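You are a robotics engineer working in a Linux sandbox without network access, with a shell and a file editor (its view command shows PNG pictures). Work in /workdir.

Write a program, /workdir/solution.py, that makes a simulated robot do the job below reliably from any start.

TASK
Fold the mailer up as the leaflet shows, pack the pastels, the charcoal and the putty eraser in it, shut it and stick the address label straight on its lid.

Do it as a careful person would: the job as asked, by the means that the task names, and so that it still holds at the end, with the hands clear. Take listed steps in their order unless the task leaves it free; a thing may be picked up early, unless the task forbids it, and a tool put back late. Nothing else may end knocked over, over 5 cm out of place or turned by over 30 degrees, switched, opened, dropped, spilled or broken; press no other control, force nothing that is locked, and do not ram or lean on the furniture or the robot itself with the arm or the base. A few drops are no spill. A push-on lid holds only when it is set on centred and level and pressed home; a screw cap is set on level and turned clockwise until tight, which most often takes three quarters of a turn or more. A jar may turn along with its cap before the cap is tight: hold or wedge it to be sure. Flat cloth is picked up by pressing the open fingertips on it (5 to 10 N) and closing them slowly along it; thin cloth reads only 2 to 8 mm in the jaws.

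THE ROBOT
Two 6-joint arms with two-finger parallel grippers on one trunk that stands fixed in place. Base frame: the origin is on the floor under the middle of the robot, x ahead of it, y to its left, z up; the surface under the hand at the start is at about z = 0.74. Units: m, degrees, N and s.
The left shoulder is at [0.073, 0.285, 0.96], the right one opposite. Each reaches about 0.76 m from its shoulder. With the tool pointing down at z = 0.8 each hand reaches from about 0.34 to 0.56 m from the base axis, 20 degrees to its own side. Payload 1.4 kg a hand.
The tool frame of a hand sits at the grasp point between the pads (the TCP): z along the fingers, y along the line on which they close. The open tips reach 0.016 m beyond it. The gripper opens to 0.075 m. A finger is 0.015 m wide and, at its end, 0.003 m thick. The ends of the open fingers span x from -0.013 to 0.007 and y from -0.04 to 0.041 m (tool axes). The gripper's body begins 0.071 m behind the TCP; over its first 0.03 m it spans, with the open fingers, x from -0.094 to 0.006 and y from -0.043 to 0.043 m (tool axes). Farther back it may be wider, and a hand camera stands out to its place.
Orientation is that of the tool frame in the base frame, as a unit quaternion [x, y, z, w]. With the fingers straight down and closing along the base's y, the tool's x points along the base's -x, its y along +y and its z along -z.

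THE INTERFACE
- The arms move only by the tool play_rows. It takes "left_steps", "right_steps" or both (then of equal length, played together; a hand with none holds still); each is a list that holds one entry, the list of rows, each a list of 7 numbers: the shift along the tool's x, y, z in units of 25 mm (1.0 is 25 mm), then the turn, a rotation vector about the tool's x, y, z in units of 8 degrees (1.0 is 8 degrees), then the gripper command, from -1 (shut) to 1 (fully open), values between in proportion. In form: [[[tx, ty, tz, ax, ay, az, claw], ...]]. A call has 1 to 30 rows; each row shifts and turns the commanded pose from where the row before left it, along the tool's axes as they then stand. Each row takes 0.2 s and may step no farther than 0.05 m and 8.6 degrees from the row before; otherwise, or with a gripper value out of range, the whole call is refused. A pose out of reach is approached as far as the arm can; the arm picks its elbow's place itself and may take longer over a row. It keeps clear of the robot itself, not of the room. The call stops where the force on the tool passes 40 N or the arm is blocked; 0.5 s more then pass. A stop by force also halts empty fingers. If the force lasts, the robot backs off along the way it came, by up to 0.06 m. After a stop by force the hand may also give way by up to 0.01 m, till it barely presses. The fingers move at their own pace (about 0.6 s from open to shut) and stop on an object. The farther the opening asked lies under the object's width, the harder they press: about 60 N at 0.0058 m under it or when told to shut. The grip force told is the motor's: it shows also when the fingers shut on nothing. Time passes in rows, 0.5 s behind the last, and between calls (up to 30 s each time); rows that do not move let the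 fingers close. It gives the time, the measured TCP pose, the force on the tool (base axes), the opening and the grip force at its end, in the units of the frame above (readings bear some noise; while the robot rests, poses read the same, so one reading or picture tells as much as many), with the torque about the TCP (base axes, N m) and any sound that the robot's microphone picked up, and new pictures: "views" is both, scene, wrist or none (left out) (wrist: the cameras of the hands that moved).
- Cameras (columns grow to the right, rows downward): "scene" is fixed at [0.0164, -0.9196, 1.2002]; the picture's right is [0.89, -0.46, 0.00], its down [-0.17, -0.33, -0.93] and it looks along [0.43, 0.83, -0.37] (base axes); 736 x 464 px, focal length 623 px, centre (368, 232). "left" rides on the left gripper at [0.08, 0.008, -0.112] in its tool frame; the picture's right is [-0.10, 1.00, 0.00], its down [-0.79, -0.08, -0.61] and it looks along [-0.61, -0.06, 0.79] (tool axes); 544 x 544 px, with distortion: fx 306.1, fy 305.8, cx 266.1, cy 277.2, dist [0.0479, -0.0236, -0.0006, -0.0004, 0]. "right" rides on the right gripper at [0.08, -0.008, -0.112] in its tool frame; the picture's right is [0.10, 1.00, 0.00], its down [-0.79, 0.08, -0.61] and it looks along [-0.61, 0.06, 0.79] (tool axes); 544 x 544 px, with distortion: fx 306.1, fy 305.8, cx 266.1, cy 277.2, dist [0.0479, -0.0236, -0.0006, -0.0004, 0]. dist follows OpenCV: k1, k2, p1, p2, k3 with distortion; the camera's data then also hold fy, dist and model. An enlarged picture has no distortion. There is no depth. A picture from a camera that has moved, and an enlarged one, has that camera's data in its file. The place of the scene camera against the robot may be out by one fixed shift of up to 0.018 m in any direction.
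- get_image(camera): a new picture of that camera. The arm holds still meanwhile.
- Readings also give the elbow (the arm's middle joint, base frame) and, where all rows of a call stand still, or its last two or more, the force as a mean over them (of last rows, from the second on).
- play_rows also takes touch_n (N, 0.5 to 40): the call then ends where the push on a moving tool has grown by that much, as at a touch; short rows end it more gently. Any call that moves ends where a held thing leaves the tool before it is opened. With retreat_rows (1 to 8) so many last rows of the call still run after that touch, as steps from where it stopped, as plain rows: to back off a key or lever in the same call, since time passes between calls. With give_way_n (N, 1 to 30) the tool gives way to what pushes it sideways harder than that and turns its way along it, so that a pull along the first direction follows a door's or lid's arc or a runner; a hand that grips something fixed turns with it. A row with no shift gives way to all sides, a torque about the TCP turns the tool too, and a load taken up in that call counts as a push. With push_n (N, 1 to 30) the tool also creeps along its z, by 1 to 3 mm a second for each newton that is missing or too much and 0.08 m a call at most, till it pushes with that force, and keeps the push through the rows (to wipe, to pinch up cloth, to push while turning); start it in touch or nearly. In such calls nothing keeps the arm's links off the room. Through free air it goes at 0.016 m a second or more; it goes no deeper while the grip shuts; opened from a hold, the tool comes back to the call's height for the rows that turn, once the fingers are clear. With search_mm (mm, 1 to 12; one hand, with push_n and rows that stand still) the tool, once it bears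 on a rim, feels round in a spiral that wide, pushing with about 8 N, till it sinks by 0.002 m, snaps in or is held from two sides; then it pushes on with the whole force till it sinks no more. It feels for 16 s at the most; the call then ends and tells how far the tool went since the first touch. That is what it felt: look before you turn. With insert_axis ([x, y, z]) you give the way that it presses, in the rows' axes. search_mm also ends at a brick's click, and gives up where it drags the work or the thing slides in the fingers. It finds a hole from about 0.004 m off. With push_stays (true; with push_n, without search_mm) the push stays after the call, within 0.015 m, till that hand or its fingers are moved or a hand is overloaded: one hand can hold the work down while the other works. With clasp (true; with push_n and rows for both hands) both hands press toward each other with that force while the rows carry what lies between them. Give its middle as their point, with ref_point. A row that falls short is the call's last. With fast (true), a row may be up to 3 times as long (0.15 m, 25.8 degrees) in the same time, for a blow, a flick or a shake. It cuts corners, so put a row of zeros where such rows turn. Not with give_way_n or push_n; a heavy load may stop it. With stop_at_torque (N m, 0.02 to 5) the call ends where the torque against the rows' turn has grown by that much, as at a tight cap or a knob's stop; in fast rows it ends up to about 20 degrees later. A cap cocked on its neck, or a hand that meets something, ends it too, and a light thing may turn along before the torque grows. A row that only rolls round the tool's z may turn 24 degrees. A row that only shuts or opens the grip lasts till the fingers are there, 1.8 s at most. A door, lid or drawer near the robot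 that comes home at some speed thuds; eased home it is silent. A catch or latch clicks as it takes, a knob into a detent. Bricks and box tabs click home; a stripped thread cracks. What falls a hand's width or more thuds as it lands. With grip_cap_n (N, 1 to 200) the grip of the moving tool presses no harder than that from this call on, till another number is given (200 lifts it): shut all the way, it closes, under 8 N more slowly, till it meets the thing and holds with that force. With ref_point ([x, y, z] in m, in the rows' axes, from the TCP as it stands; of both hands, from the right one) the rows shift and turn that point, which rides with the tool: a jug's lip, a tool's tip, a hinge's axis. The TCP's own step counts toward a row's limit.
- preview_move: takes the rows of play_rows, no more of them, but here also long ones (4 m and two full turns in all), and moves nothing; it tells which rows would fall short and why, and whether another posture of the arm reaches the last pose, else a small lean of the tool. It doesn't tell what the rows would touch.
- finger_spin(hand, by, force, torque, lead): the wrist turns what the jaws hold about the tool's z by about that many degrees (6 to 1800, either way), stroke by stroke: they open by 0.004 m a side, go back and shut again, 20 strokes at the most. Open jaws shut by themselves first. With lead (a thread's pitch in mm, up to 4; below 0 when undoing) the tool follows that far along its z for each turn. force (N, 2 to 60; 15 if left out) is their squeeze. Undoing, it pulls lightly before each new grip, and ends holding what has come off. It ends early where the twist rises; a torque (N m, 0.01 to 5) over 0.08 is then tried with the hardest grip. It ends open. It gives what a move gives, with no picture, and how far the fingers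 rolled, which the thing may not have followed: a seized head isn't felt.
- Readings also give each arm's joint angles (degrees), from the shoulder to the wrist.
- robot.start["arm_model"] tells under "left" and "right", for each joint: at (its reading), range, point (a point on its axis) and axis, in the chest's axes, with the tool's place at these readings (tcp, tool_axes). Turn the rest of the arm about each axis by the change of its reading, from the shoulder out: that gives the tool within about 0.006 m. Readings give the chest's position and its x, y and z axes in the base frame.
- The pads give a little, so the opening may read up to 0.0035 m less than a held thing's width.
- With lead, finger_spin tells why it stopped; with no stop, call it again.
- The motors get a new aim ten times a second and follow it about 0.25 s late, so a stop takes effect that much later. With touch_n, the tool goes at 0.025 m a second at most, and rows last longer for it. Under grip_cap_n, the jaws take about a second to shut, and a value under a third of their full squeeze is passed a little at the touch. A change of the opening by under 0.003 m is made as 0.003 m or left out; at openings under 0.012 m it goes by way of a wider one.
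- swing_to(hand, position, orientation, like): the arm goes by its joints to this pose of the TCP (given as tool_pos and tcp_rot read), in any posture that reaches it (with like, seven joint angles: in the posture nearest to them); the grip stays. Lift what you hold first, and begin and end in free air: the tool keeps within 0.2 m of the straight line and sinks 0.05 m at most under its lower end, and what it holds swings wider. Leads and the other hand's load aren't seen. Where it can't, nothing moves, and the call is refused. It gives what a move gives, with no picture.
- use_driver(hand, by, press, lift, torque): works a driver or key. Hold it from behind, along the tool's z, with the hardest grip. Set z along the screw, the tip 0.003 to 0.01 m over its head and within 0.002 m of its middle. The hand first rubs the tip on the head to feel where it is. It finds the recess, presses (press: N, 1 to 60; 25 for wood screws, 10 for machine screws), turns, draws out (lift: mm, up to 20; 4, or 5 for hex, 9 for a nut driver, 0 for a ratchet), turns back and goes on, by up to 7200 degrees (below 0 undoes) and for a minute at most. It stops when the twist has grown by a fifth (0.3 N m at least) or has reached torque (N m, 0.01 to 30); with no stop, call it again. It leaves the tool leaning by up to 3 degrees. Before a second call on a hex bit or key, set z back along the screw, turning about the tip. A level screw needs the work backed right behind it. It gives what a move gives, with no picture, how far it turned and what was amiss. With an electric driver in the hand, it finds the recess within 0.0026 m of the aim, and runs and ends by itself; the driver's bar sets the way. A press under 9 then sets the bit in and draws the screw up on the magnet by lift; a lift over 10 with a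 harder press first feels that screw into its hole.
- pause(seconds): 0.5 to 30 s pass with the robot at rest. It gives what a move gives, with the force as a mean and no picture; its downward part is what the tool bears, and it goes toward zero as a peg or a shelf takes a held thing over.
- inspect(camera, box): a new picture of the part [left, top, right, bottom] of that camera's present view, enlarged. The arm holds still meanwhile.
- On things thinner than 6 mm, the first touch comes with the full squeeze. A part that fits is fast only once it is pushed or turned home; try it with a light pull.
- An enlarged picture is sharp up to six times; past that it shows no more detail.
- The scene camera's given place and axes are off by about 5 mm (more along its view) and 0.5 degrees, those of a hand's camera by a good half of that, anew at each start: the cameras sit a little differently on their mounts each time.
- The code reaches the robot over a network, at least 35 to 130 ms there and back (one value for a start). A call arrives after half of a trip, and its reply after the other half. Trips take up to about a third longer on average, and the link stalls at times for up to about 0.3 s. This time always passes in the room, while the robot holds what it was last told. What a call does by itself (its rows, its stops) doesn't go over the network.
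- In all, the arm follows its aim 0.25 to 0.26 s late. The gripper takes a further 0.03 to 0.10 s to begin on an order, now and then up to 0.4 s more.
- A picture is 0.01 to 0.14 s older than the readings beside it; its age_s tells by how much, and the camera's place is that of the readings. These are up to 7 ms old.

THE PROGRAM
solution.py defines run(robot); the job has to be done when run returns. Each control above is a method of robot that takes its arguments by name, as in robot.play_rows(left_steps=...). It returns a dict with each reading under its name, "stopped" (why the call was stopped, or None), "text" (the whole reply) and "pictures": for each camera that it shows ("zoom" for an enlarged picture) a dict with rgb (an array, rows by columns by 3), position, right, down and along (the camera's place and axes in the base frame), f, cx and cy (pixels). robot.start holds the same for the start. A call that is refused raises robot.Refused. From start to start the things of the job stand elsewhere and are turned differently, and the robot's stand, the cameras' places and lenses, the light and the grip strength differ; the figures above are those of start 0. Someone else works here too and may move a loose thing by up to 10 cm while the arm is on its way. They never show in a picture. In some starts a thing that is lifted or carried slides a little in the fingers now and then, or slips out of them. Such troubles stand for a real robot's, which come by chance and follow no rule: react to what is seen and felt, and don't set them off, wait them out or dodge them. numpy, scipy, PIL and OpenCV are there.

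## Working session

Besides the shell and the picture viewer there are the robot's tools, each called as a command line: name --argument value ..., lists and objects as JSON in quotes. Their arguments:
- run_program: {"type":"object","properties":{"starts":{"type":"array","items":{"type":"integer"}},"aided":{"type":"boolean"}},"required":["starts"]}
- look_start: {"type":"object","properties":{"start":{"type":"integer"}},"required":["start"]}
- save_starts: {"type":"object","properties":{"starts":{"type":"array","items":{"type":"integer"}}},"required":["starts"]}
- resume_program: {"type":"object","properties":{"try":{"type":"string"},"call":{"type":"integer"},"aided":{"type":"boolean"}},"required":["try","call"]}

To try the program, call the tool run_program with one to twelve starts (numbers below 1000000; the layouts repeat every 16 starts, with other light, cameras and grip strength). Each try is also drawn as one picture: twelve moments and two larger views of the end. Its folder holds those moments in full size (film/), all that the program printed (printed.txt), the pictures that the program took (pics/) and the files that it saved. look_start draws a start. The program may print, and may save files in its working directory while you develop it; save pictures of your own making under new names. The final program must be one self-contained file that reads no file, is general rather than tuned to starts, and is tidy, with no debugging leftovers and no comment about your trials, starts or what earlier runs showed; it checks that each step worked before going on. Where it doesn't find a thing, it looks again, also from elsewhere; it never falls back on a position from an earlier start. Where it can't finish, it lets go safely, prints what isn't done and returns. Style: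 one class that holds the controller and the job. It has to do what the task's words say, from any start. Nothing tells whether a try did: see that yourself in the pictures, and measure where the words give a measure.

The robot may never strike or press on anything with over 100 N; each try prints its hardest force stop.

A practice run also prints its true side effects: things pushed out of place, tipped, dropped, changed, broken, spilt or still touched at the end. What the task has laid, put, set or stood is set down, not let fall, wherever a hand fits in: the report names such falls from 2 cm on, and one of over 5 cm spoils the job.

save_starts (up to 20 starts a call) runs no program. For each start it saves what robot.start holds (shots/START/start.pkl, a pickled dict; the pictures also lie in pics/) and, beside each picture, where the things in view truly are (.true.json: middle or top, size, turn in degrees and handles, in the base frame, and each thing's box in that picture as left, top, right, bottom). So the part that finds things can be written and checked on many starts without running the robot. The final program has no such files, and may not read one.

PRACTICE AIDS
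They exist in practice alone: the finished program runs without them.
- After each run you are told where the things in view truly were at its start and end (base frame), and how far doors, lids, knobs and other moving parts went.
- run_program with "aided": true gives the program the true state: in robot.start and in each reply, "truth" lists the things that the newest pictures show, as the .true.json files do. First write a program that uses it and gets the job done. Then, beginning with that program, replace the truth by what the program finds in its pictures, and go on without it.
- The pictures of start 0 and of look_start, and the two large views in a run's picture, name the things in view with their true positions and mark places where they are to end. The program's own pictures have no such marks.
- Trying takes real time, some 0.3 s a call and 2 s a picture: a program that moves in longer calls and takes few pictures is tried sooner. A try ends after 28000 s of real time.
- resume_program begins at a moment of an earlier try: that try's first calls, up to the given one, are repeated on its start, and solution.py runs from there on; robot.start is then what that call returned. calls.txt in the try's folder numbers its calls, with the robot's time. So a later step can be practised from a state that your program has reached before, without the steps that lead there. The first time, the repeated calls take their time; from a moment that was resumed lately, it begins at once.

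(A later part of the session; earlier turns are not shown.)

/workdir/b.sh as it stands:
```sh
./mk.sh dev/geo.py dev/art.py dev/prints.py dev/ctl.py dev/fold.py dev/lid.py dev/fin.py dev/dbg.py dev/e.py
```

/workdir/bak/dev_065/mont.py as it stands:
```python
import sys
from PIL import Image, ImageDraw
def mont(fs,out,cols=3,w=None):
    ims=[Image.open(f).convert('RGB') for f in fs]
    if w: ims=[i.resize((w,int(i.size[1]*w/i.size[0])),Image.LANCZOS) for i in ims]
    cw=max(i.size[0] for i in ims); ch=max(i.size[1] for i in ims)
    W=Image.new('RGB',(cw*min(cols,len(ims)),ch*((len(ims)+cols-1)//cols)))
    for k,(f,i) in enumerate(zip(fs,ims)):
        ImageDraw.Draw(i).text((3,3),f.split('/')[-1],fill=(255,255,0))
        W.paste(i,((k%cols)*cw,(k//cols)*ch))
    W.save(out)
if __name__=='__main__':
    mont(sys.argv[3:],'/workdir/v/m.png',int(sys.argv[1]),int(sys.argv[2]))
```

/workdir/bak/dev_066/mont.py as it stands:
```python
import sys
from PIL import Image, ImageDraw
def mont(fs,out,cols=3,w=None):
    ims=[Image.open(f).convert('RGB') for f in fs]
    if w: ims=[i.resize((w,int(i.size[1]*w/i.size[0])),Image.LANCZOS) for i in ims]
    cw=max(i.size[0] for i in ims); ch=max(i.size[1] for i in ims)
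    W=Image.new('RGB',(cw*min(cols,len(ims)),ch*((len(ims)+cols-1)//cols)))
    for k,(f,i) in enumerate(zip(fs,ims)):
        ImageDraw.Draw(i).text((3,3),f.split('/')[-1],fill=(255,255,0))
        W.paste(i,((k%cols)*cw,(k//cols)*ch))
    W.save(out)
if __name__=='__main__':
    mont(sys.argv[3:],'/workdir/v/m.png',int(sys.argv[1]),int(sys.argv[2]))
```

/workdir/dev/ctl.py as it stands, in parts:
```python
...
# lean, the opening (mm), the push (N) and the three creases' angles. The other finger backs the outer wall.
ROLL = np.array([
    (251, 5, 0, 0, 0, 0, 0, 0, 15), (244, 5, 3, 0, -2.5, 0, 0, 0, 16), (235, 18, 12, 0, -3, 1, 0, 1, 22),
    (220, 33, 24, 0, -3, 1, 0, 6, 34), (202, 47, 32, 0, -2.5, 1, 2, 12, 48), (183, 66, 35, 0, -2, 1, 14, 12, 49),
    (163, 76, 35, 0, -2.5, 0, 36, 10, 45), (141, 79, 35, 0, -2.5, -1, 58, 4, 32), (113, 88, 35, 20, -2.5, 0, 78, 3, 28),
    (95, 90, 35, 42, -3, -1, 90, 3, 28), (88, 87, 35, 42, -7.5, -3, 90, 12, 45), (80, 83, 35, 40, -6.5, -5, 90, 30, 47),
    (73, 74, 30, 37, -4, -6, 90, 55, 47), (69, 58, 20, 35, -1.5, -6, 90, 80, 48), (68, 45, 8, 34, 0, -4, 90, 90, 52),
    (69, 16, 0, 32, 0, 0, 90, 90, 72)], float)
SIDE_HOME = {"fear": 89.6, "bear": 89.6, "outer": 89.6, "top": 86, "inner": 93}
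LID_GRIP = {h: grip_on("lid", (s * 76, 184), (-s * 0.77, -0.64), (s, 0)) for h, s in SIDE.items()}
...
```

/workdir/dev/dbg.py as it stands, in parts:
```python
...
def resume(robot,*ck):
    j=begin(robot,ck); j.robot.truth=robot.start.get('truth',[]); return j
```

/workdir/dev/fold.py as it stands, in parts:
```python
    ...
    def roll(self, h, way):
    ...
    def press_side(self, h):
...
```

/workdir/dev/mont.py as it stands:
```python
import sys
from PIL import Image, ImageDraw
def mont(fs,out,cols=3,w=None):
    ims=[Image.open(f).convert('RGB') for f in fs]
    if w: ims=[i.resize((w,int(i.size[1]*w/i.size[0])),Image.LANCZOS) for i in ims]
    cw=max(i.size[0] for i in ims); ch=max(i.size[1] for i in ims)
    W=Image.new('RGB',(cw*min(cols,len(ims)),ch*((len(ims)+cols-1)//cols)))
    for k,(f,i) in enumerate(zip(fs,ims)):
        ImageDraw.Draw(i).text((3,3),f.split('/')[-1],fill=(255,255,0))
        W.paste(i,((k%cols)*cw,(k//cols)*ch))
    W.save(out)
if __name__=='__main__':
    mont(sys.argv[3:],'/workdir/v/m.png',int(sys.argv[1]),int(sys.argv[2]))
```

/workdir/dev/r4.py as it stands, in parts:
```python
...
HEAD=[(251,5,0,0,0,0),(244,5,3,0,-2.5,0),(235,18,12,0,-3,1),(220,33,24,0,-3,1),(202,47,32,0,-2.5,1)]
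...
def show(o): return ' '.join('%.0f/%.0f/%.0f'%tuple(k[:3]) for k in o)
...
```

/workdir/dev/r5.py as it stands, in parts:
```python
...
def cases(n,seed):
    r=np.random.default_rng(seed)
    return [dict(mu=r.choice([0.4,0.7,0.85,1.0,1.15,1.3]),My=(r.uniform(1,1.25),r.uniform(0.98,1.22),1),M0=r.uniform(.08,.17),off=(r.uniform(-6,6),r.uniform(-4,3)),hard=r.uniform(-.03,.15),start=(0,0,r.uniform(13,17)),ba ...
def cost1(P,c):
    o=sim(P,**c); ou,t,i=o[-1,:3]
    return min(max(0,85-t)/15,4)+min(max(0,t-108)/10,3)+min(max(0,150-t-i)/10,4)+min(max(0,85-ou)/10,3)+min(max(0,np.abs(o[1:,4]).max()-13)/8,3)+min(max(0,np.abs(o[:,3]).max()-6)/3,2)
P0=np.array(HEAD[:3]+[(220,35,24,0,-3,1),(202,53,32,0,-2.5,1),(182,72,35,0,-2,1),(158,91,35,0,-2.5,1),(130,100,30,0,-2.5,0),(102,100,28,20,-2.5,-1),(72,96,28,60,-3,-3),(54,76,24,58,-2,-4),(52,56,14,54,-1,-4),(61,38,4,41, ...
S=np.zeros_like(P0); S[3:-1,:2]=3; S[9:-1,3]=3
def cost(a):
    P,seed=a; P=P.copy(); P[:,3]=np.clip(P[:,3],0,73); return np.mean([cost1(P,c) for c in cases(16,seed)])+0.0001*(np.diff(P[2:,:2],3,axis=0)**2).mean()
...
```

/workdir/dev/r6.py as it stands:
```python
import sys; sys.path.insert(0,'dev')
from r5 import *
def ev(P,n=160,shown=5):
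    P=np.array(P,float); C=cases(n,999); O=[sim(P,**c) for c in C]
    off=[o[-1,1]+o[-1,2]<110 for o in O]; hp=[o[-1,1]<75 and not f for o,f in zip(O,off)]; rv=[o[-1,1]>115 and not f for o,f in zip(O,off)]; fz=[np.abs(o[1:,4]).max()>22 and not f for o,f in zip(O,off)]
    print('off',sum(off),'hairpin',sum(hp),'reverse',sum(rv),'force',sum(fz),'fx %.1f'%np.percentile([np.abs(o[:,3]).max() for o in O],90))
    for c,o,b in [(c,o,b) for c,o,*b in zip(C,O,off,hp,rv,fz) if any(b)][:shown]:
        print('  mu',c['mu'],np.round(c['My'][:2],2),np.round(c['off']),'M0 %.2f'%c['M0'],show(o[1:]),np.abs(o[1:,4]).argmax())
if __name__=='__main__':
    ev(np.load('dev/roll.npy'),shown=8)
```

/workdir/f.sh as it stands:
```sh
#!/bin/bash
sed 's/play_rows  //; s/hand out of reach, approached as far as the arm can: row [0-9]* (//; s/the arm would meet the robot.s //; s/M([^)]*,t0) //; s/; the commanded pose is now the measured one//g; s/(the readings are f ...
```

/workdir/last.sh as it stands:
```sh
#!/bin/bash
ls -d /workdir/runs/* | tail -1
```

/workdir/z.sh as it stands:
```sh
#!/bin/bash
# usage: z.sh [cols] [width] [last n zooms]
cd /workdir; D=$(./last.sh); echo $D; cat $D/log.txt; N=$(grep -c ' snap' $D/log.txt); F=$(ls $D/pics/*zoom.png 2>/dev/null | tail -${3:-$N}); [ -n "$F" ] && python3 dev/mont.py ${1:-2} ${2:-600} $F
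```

```bash
cd /workdir && cat > dev/r7.py <<'E'
import sys,itertools; sys.path.insert(0,'dev')
from r6 import *
def tr(s): return np.array([[float(x) for x in k.split('/')] for k in s.split()])
T=[(P68,tr('2/12/48 14/12/49 36/12/50 56/10/47 68/10/49 73/13/67 78/13/92 88/13/110 88/10/130 90/20/137')),(P70,tr('3/12/49 15/12/49 31/13/53 59/7/40 76/7/40 83/8/45 86/10/50')),(P71,tr('3/12/49 15/12/48 23/14/63 28/14/82 50/11/82'))]
R=[]
for mu,r,ro,hard in itertools.product((.85,.92,1,1.1),(1.0,1.05,1.1,1.2,1.35),(1.07,1.25,1.5),(0,.1)):
    R.append((sum(np.minimum(np.abs(sim(P,mu,(ro,r,1),off=(0,-1),hard=hard)[3:3+len(t),:3]-t),20).mean() for P,t in T),mu,r,ro,hard))
for k in sorted(R)[:10]: print(np.round(k,2))
E
python3 dev/r7.py
```

```text
[13.25  1.    1.1   1.25  0.  ]
[13.46  0.85  1.1   1.5   0.  ]
[13.46  0.92  1.2   1.25  0.1 ]
[13.49  0.85  1.2   1.5   0.1 ]
[13.55  0.92  1.1   1.25  0.  ]
[13.7   1.    1.2   1.25  0.1 ]
[13.7   1.    1.1   1.07  0.  ]
[13.81  0.92  1.2   1.25  0.  ]
[13.81  1.    1.35  1.07  0.1 ]
[13.82  0.92  1.35  1.25  0.1 ]
```

```bash
cd /workdir && python3 - <<'E'
s=open('dev/r5.py').read()
s=s.replace("mu=r.choice([0.4,0.7,0.85,1.0,1.15,1.3]),My=(r.uniform(1,1.25),r.uniform(0.98,1.22),1)","mu=r.choice([0.55,0.7,0.85,1.0,1.15]),My=(r.uniform(1.07,1.4),r.uniform(1.02,1.32),1)").replace("M0=r.uniform(.08,.17)","M0=r.uniform(.08,.15)")
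a=s.index('P0=np'); b=s.index('def cost(a)')
s=s[:a]+'''P0=np.array(HEAD[:3]+[(220,34,24,0,-3,1),(196,26,32,0,-2.5,0),(181,56,35,0,-2,1),(159,81,35,0,-2.5,1),(132,95,30,0,-2.5,0),(105,98,28,20,-2.5,-1),(70,91,28,56,-3,-3),(55,76,24,58,-2,-4),(54,57,14,54,-1,-4),(59,40,4,45,0,-3),(69,16,0,32,0,0)],float)
S=np.zeros_like(P0); S[4:-1,:2]=2.5; S[9:-1,3]=3
'''+s[b:]
s=s.replace("0.0001*","0.00003*").replace("max()-6)/3","max()-7)/3").replace('<420','<480').replace('<280','<340')
open('dev/r5.py','w').write(s)
E
python3 dev/r5.py; python3 dev/r6.py | head -5
```

```text
[np.float64(2.3083194572450494), np.float64(1.2545368427140304)]
40 [[251.0, 5.0, 0.0, 0.0, 0.0, 0.0], [244.0, 5.0, 3.0, 0.0, -2.5, 0.0], [235.0, 18.0, 12.0, 0.0, -3.0, 1.0], [220.0, 34.0, 24.0, 0.0, -3.0, 1.0], [184.0, 18.0, 32.0, 0.0, -2.5, 0.0], [174.0, 50.0, 35.0, 0.0, -2.0, 1.0], [156.0, 76.0, 35.0, 0.0, -2.5, 1.0], [122.0, 92.0, 30.0, 0.0, -2.5, 0.0], [102.0, 94.0, 28.0, 20.0, -2.5, -1.0], [74.0, 84.0, 28.0, 53.0, -3.0, -3.0], [68.0, 76.0, 24.0, 62.0, -2.0, -4.0], [71.0, 63.0, 14.0, 62.0, -1.0, -4.0], [70.0, 38.0, 4.0, 34.0, 0.0, -3.0], [69.0, 16.0, 0.0, 32.0, 0.0, 0.0]]
0.7357828577526755 0.275
0.5 -0/4/23 6/8/29 9/11/48 29/6/35 49/3/27 72/3/27 85/3/29 90/26/42 90/51/44 86/74/46 87/78/70 89/78/81
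0.85 -0/4/23 1/9/32 0/10/58 24/5/41 46/3/36 70/3/37 83/4/37 90/20/53 90/45/52 90/70/54 88/90/58 89/93/65
1.0 -0/4/23 1/9/32 -0/10/58 23/5/42 45/4/38 69/4/38 82/4/39 90/20/54 90/45/52 90/71/53 88/92/57 89/96/62
1.3 -0/4/23 1/9/32 -0/7/42 12/11/56 34/10/53 58/10/56 73/10/55 90/17/64 90/36/62 90/60/61 88/89/61 89/93/66
off 0 hairpin 54 reverse 0 force 0 fx 6.3
  mu 1.15 [1.13 1.23] [-4.  2.] M0 0.13 -0/4/24 -0/9/36 -0/9/62 23/6/49 46/4/42 71/3/40 83/3/40 90/11/58 90/28/60 90/53/60 88/81/62 90/75/81 9
  mu 0.55 [1.31 1.17] [-1. -1.] M0 0.09 -0/4/23 5/9/31 11/11/47 30/6/35 50/3/28 73/3/28 85/4/30 90/30/43 90/50/45 86/72/47 87/71/77 89/71/88 8
  mu 0.55 [1.39 1.11] [1. 2.] M0 0.09 -0/4/22 4/9/31 -0/11/57 22/7/44 44/5/40 66/5/40 78/6/41 90/18/54 90/37/54 83/61/57 87/63/84 88/65/94 8
  mu 0.55 [1.34 1.19] [ 3. -3.] M0 0.08 -0/4/22 4/8/30 -0/10/59 23/5/42 45/4/38 67/5/40 79/5/42 90/25/54 90/44/57 82/60/64 88/60/93 88/60/101 8
```

```bash
cd /workdir && cat > dev/r8.py <<'E'
import sys; sys.path.insert(0,'dev')
from r6 import *
P=HEAD[:3]+[(220,34,24,0,-3,1),(191,24,32,0,-2.5,0),(178,55,35,0,-2,1),(158,81,35,0,-2.5,1),(128,95,30,0,-2.5,0),(104,98,28,20,-2.5,-1),(72,88,28,53,-3,-3),(60,75,24,56,-2,-4),(61,58,14,51,-1,-4),(65,39,4,40,0,-3),(69,16,0,32,0,0)]
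ev(P,shown=0)
for mu in(0.7,0.85,1.0,1.15):
    for r in (1.1,1.2): print(mu,r,show(sim(P,mu,(1.25,r,1),off=(0,-1))[2:]))
E
python3 dev/r8.py
python3 - <<'E'
s=open('dev/ctl.py').read()
a=s.index('ROLL = np.array(['); b=s.index('SIDE_HOME')
s=s[:a]+'''ROLL = np.array([
    (251, 5, 0, 0, 0, 0, 0, 0, 15), (244, 5, 3, 0, -2.5, 0, 0, 0, 16), (235, 18, 12, 0, -3, 1, 0, 1, 22),
    (220, 34, 24, 0, -3, 1, 0, 6, 34), (191, 24, 32, 0, -2.5, 0, 0, 10, 52), (178, 55, 35, 0, -2, 1, 21, 7, 42),
    (158, 81, 35, 0, -2.5, 1, 42, 6, 39), (128, 95, 30, 0, -2.5, 0, 62, 6, 40), (104, 98, 28, 20, -2.5, -1, 77, 6, 41),
    (72, 88, 28, 53, -3, -3, 90, 20, 52), (60, 75, 24, 56, -2, -4, 90, 46, 50), (61, 58, 14, 51, -1, -4, 90, 72, 50),
    (65, 39, 4, 40, 0, -3, 90, 90, 52), (69, 16, 0, 32, 0, 0, 90, 96, 62)], float)
'''+s[b:]
open('dev/ctl.py','w').write(s)
E
cat > dev/e.py <<'E'
def exp(robot):
    j=resume(robot,'070_start2','c223')
    STEP[13]=1
    j.roll('right',ROLL[1:])
    j.press_side('right')
E
./b.sh
```

```text
off 0 hairpin 80 reverse 0 force 0 fx 6.2
0.7 1.1 1/9/32 2/10/49 23/7/38 45/5/34 64/5/35 79/6/36 90/20/47 90/49/47 90/72/48 87/85/57 89/85/74
0.7 1.2 1/8/32 2/9/50 23/6/39 45/4/35 64/5/36 78/5/37 90/16/50 90/46/50 90/69/51 87/71/72 89/70/89
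0.85 1.1 1/9/32 -0/10/52 20/8/43 42/6/40 60/7/42 76/7/42 90/19/50 90/48/49 90/71/50 88/90/53 89/92/66
0.85 1.2 1/8/32 -0/9/53 20/7/44 42/6/41 60/7/43 76/7/43 90/15/54 90/43/54 90/67/55 87/75/69 89/72/87
1.0 1.1 1/9/32 -0/8/46 14/10/51 36/9/49 55/10/51 70/10/52 90/14/59 90/41/56 90/66/56 88/85/59 89/92/66
1.0 1.2 1/8/32 -0/9/51 18/8/46 40/7/43 59/7/45 74/8/46 90/15/56 90/38/60 90/62/61 87/75/69 89/69/90
1.15 1.1 1/9/32 -0/9/47 15/10/50 37/9/47 55/10/50 71/10/51 90/16/57 90/44/54 90/69/53 88/88/55 89/99/59
1.15 1.2 1/8/32 -0/8/48 15/9/51 37/8/48 56/9/50 71/9/51 90/12/62 90/22/77 90/47/77 87/62/83 89/55/104
built
```

resume_program --try "070_start2" --call 223 --aided true

```text
start 2: the program ran to its end; ended at 597 s after 22 calls; force stops 0; side effects: kit mailer lid is still touched; kit mailer left dust is still touched; picture: runs/072_start2/film.png
truly, at the start (base frame, m): mailer middle [0.336, -0.048, 0.741], turned -62.0 degrees; pastels middle [0.386, -0.415, 0.757], turned -84.0 degrees; mailer inside top [0.34, -0.046, 0.743], turned -62.0 degrees; charcoal middle [0.311, -0.418, 0.756], turned -90.0 degrees; putty eraser middle [0.248, -0.431, 0.756], turned -79.0 degrees; label middle [0.348, 0.28, 0.815], turned -90.0 degrees; mailer front wall middle [0.253, -0.093, 0.741], turned to 0.0 degrees (shut 90.0, open 0.0); mailer left front ear middle [0.197, 0.015, 0.741], turned to -0.0 degrees (shut 90.0, open 0.0); mailer left outer wall middle [0.273, 0.07, 0.741], turned to -0.0 degrees (shut 90.0, open 0.0); mailer left wall top middle [0.254, 0.104, 0.741], turned to 0.0 degrees (shut 90.0, open 0.0); mailer back wall middle [0.42, -0.003, 0.741], turned to -0.0 degrees (shut 90.0, open 0.0); mailer left back ear middle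 [0.361, 0.103, 0.741], turned to 0.0 degrees (shut 90.0, open 0.0); mailer left inner wall middle [0.236, 0.138, 0.741], turned to 0.0 degrees (shut 90.0, open 0.0); mailer right front ear middle [0.312, -0.199, 0.741], turned to -0.0 degrees (shut 90.0, open 0.0); mailer right outer wall middle [0.4, -0.166, 0.741], turned to -0.0 degrees (shut 90.0, open 0.0); picking board middle [0.321, -0.418, 0.744], turned -87.0 degrees
truly, at the end (base frame, m): mailer middle [0.362, -0.065, 0.741], turned -89.0 degrees; pastels middle [0.386, -0.415, 0.757], turned -84.0 degrees; mailer inside top [0.366, -0.065, 0.743], turned -89.0 degrees; charcoal middle [0.311, -0.418, 0.756], turned -90.0 degrees; putty eraser middle [0.248, -0.431, 0.756], turned -79.0 degrees; label middle [0.348, 0.28, 0.815], turned -90.0 degrees; mailer left lid wing middle [0.441, 0.05, 0.865], turned to 1.6 degrees (shut 90.0, open 0.0); mailer right wall top middle [0.364, -0.161, 0.813], turned to 85.7 degrees (shut 90.0, open 0.0); mailer right lid wing middle [0.448, -0.177, 0.864], turned to -1.2 degrees (shut 90.0, open 0.0); mailer lid middle [0.444, -0.063, 0.864], turned to -26.4 degrees (shut 90.0, open 0.0); mailer left back ear middle [0.42, 0.057, 0.776], turned to -5.9 degrees (shut 90.0, open 0.0); mailer right inner wall middle [0.364, -0.157, 0.778], turned to 93.7 degrees (shut 90.0, open 0.0); mailer right outer wall middle [0.364, -0.164, 0.777], turned to 89.6 degrees (shut 90.0, open 0.0); mailer right front ear middle [0.331, -0.161, 0.777], turned to 90.0 degrees (shut 90.0, open 0.0); mailer right back ear middle [0.396, -0.16, 0.775], turned to 89.8 degrees (shut 90.0, open 0.0); mailer tuck flap middle [0.483, -0.062, 0.945], turned to 0.1 degrees (shut 90.0, open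 0.0)
truly, parts that move: mailer front wall turns from 90 (shut) to 0 (open) degrees: 0 at the start, 0 to 88.1 on the way, 88.1 at the end; mailer left front ear turns from 90 (shut) to 0 (open) degrees: -0 at the start, -0 to 90 on the way, 90 at the end; mailer left outer wall turns from 90 (shut) to 0 (open) degrees: -0 at the start, -0 to -0 on the way, -0 at the end; mailer left wall top turns from 90 (shut) to 0 (open) degrees: 0 at the start, 0 to 0 on the way, 0 at the end; mailer back wall turns from 90 (shut) to 0 (open) degrees: -0 at the start, -0 to 92.3 on the way, 91 at the end; mailer left back ear turns from 90 (shut) to 0 (open) degrees: 0 at the start, -5.9 to 0 on the way, -5.9 at the end; mailer left inner wall turns from 90 (shut) to 0 (open) degrees: 0 at the start, 0 to 0 on the way, 0 at the end; mailer right front ear turns from 90 (shut) to 0 (open) degrees: -0 at the start, -0 to 103.5 on the way, 90 at the end
```

```bash
cd /workdir && ./z.sh 2 520 | ./f.sh 130 | tail -n +4
```

```text
226 st2 r p 224.7,-7.2,34.9 d -13,-1,3 F 4,-2,3 g0 innerR=36 topR=6
227 st3 r p 225.3,-9.9,17.0 d -32,-1,10 F 19,-4,12 g0 back=92 bearR=91 innerR=33 lid=-28 topR=-0 wingL=4
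228 st4 r p 187.1,-6.5,53.4 d -7,-2,5 F 2,0,-3 g0 innerR=44 outerR=12 topR=12
229 st5 r p 165.6,-6.8,81.8 d -6,-2,4 F 4,3,-2 g0 innerR=40 outerR=34 topR=10
230 st6 r p 133.5,-9.4,96.8 d -3,1,1 F 3,2,-2 g0 innerR=36 outerR=56 topR=8
231 st7 r p 109.4,-12.8,98.2 d -2,4,1 F 1,2,-0 g20 innerR=32 outerR=73 topR=6
232 st8 r p 75.7,-12.6,89.8 d 2,2,-2 F 2,-0,6 g53 innerR=45 outerR=90 topR=13
233 st9 r p 67.3,-12.4,75.0 d 1,1,-3 F 3,-0,6 g56 front=86 innerR=49 topR=48
234 st10 r p 62.2,-10.8,59.1 d 7,-3,-4 F 1,-3,3 g51 fearR=103 innerR=55 lid=-26 topR=67
235 st11 r p 65.7,-10.1,40.0 d 7,-3,-3 F -0,-1,1 g40 back=91 bearR=90 fearR=90 innerR=66 outerR=88 topR=79 wingL=3
236 st12 r p 68.7,-11.6,17.4 d 3,3,-1 F 2,-2,3 g33 innerR=86 outerR=89 topR=76 wingL=2
236 forked r p 85.1,-11.6,17.0 d 3,3,-1 F 2,-2,3 g33 
237 squeezed r p 93.2,-11.6,16.4 d 2,3,-1 F -3,-3,10 g8 innerR=112 outerR=90 topR=68
   # 239 heard: click, click
239 slid r p 94.1,-12.6,11.5 d 8,-14,-9 F -2,-3,22 g9 front=87 innerR=100 topR=80
244 pressed r p 97.2,-8.0,68.3 d -11,-15,-11 F 1,1,26 g0 innerR=94 topR=87
```

```bash
cd /workdir && cat > dev/r8.py <<'E'
import sys; sys.path.insert(0,'dev')
from r6 import *
for mid in ([(202,45,34,0,-2.5,1),(190,31,35,0,-2,-1)],[(199,42,34,0,-2.5,1)]):
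  P=HEAD[:4]+mid+[(178,56,35,0,-2,1),(158,81,35,0,-2.5,1),(128,95,30,0,-2.5,0),(104,98,28,20,-2.5,-1),(72,88,28,53,-3,-3),(59,74,24,56,-2,-4),(59,57,14,51,-1,-4),(63,39,4,42,0,-3),(69,16,0,32,0,0)]
  ev(P,shown=0)
  for mu in(0.85,1.0,1.15):
    for r in (1.1,1.2): print(mu,r,show(sim(P,mu,(1.25,r,1),off=(0,-1))[2:]))
E
python3 dev/r8.py; sed -n '1,/def let_go/p' dev/fin.py
```

```text
off 0 hairpin 94 reverse 0 force 0 fx 5.6
0.85 1.1 0/9/32 8/11/36 -0/8/52 16/10/49 36/9/46 55/10/49 71/10/49 90/16/57 90/45/54 90/67/55 87/84/57 89/88/70
0.85 1.2 1/8/32 8/10/37 -0/8/53 16/9/49 36/8/47 55/9/50 71/10/50 90/12/62 90/20/81 90/20/103 87/20/121 90/19/137
1.0 1.1 0/9/32 5/11/40 -0/8/51 13/11/52 34/11/50 53/12/53 68/12/54 90/11/64 90/33/66 90/57/66 87/74/69 89/79/79
1.0 1.2 1/8/32 5/10/41 -0/8/52 13/10/53 34/10/51 53/11/54 68/11/55 90/11/65 90/17/84 90/20/103 87/20/122 90/19/137
1.15 1.1 0/9/32 3/9/43 -0/10/52 15/10/50 35/10/48 54/11/50 70/11/51 90/14/60 90/42/57 90/66/57 87/84/58 89/94/64
1.15 1.2 1/8/32 3/9/45 -0/9/53 15/10/51 35/9/49 54/10/51 70/10/52 90/11/63 90/21/80 90/44/80 86/53/90 89/48/111
off 0 hairpin 115 reverse 0 force 37 fx 11.4
0.85 1.1 0/9/32 7/11/37 13/12/50 33/11/50 52/12/54 68/12/55 89/11/65 90/31/69 90/53/69 86/67/74 89/68/91
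0.85 1.2 1/8/32 8/10/38 13/11/52 33/10/52 52/11/56 67/11/57 89/10/67 90/13/88 90/12/111 88/11/129 90/12/143
1.0 1.1 0/9/32 5/10/40 11/11/56 31/11/56 50/11/59 65/12/61 86/11/70 90/20/80 90/44/78 86/60/82 89/65/94
1.0 1.2 1/8/32 5/9/41 11/11/57 31/10/57 50/11/60 65/11/62 86/10/72 90/12/88 90/11/112 88/11/130 90/12/143
1.15 1.1 0/9/32 3/9/44 9/11/61 28/11/61 47/11/64 62/11/65 58/35/60 45/76/43 42/67/55 44/59/66 44/59/67
1.15 1.2 1/8/32 3/9/45 9/10/62 28/10/62 47/10/65 62/11/66 60/12/82 45/32/81 41/47/77 42/42/83 42/43/85

    # ------------------------------------------------------------ the goods

    def present_tray(self):
        """Slides the open mailer to where the right hand can load it."""
        self.home = flat_pose(0.39, np.clip(self.label[1, 3] - 0.355, -0.025, 0), -90)
        self.clamp("left" if self.mailer[1, 3] > 0 else "right")
        self.release(*HANDS)
        self.side_view("right", lid=(-45, 15))

    def grip_for(self, name, top):
        """A grip that the right hand can take: its pose in the frame of the thing's top, and the thing's size along
        and across the fingers."""
        length, width, height = PRINTS[name].size
        for lean in (8, -12) if length < 60 else (8, 0):
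            for yaw in (0, 180, 90, 270) if length < 60 else (0, 180):
                grip = hand_at(np.array([PACKING[name][0], 0, 4.5 - height]) * MM, ry(lean) @ down(0))
                if self.can_reach("right", top @ pose(R=rz(yaw)) @ grip):
                    return yaw, grip, *((width, length) if yaw % 180 else (length, width))
        raise Unfinished(f"the {name} can't be reached")

    def pack(self, name):
        h, height, (_, squeeze, (end, row)) = "right", PRINTS[name].size[2], PACKING[name]
        top = self.search(h, name, GOODS_PLACES, BOARD + height * MM)
        yaw, grip, length, width = self.grip_for(name, top)
        self.glide({h: shifted(top @ pose(R=rz(yaw)) @ grip, 60 * MM * UP)})
        self.move({h: shifted(self.goal[h], -32 * MM * UP)}, rest=2)
        top = self.sight(h, name, top, reach=20, swing=12)
        require(top is not None, f"the {name} has been moved")
        around = top @ pose(R=rz(yaw)) @ grip
        self.move({h: shifted(around, 22 * MM * UP)}, jaws=width + 23, rest=1)
        self.settle(h, self.goal[h], within=1.5 * MM, tries=2)
        self.move({h: shifted(self.goal[h], -22 * MM * UP)}, speed=0.06, rest=1)
        self.jaws(h, 0, grip_cap_n=squeeze, rest=7)
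        self.note(h, 'gripped')
        self.set_down = h, around
        self.move({h: shifted(around, (TABLE + 0.12 - around[2, 3]) * UP)}, speed=0.1)
        require(abs(self.gap(h) / MM - width) < 6, f"the fingers have missed the {name}")
        place = self.mailer @ pose(np.array([end - length / 2, row, 2 + height]) * MM)
        over = shifted(place @ grip, 98 * MM * UP)
        self.move({h: [shifted(over, self.mailer[:3, 0] * (0.25 - (end - length / 2) * MM)), over]}, rest=1)
        self.note(h, 'over')
        self.set_down = h, place @ grip
        self.settle(h, over, within=1.5 * MM, tries=2)
        self.move({h: shifted(self.goal[h], -88 * MM * UP)}, speed=0.1)
        self.move({h: shifted(self.goal[h], -10 * MM * UP)}, speed=0.03, rest=1)
        self.note(h, 'set')
        self.jaws(h, width + 9, grip_cap_n=200, rest=2)
        self.set_down = None
        if name == "charcoal":
            self.nudge_back(h, row - width / 2)
        self.lift_off(h, height=130)
        self.side_view(h, lid=(-45, 15))
        require(self.packed(name), f"the {name} isn't in the mailer")

    def nudge_back(self, h, face):
        """Slides what has been set down to the back wall, which leaves the front of the floor free."""
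        R = ry(8) @ down(0)
        self.move({h: shifted(self.goal[h], 25 * MM * UP)})
        self.move({h: self.at((0, face - 12, 32), R)}, jaws=0, rest=2)
        self.move({h: [self.at((0, face - 12, 9), R), self.at((0, 22, 9), R)]}, speed=0.04, rest=1)
        self.note(h, 'nudged')
        self.move({h: self.at((0, 0, 20), R)})

    def packed(self, name):
        self.glide({"right": self.facing((95, -25, 275), (15, 0, 20))}, jaws=75, rest=2)
        return self.sight("right", name, self.mailer @ pose((3 + PRINTS[name].size[2]) * MM * UP), reach=75) is not None

    # ------------------------------------------------------------ the label

    def find_label(self):
        places = LABEL_PLACES if self.label is None else [self.label[:2, 3]] + LABEL_PLACES
        self.label = self.search("left", "label", places, FEEDER, swing=24)

    def take_label(self):
        """Pinches the end that overhangs the feeder and lifts the label off."""
        def by(y, z):
            return self.label @ hand_at(np.array([-4, y, z]) * MM, ON_LABEL, CORNER)

        self.find_label()
        self.glide({"left": by(-65, 60)}, jaws=40)
        self.move({"left": [by(-58, 22), by(-39, 3)]}, speed=0.06, rest=1)
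        self.settle("left", by(-39, 3), within=1.5 * MM, tries=2)
        self.set_down = "left", by(-38, 14)
        self.move({"left": [by(-39, 5), by(-38, 11)]}, jaws=[18, 0], speed=0.01, rest=3)
        self.move({"left": [by(-36, 35), by(-20, 80), by(-20, 125)]}, speed=0.05)

    def lay_label(self):
        """Measures how the label hangs in the fingers, sets its far edge on the lid and lays it down from there."""
        def holding(y, z):
            return self.at((7, y, 72 + z), ON_LABEL, CORNER)

        hanging = inv(holding(0, 0)) @ self.mailer @ pose(np.array([11, 0, 72]) * MM, rx(-54.5))
        self.glide({"left": holding(-25, 125)})
        self.move({"left": holding(-25, 92)}, speed=0.06, rest=3)
        slip = fit_label(self.look("right"), self.hand("left") @ hanging)
        require(slip is not None, "the label isn't in the fingers")
        self.say('slip', slip[:2, 3] / MM, yaw_of(slip))
        mend = hanging @ inv(slip) @ inv(hanging)
        self.move({"left": holding(2.5, 92) @ mend}, speed=0.06, rest=1)
        self.move({"left": [holding(y, z) @ mend for y, z in LAYING]}, speed=0.03, rest=1)
        self.set_down = None
        self.note("left", 'laid', CORNER)
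        R = rx(5) @ ry(28) @ down(0)
        self.glide({"right": self.at((50, 30, 125), R)}, jaws=0)
        self.dab((5, 30), R)
        self.jaws("left", 16, rest=3)
        self.move({"left": [holding(-70, 18) @ mend, holding(-75, 70) @ mend]}, speed=0.04)
        self.park("left")
        self.lift_off("right", height=90)

    def dab(self, spot, R):
        z = 72 + 0.04 * spot[1] + 7 * abs(R[2, 0])
        self.move({"right": self.at((*spot, z + 12), R)}, speed=0.1)
        self.move({"right": [self.at((*spot, z - 1), R), self.pressing("right", (*spot, z), R, -9 * UP)]}, speed=0.05, rest=1)

    def stick_label(self):
        self.home = flat_pose(0.39, 0.04, -102)
        self.slide_home(75, 74, within=14)
        self.glide({"right": self.facing((200, 20, 260), (13, 10, 85))}, jaws=75, rest=2)
        self.locate("right")
        if self.sight("right", "label", self.mailer @ pose(72 * MM * UP), reach=40, swing=30) is None:
            self.take_label()
            self.lay_label()

    def press_label(self):
        """Presses the label on from its far end to its near one, and checks how it lies."""
        R = rx(8) @ ry(12) @ down(0)
        self.glide({"right": self.at((11, 40, 100), R)}, jaws=0)
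        for y in np.linspace(47.5, -47.5, 6):
            for x in (11, -13, 35):
                self.dab((x, y), R)
                self.move({"right": shifted(self.hand("right"), 10 * MM * UP)})
            self.note("right", 'dab')
        self.lift_off("right", height=150)
        self.glide({"right": self.facing((150, -20, 290), (13, 0, 74))}, jaws=75, rest=2)
        self.locate("right")
        label = self.sight("right", "label", self.mailer @ pose(72 * MM * UP), reach=40, swing=30)
        require(label is not None, "the label isn't seen on the lid")
        self.say('on lid', (inv(self.mailer) @ label)[:2, 3] / MM, yaw_of(inv(self.mailer) @ label))
        require(abs(yaw_of(inv(self.mailer) @ label)) < 8, "the label lies askew")
        self.park("right")

    # ------------------------------------------------------------ the whole job

    def let_go(self):
```

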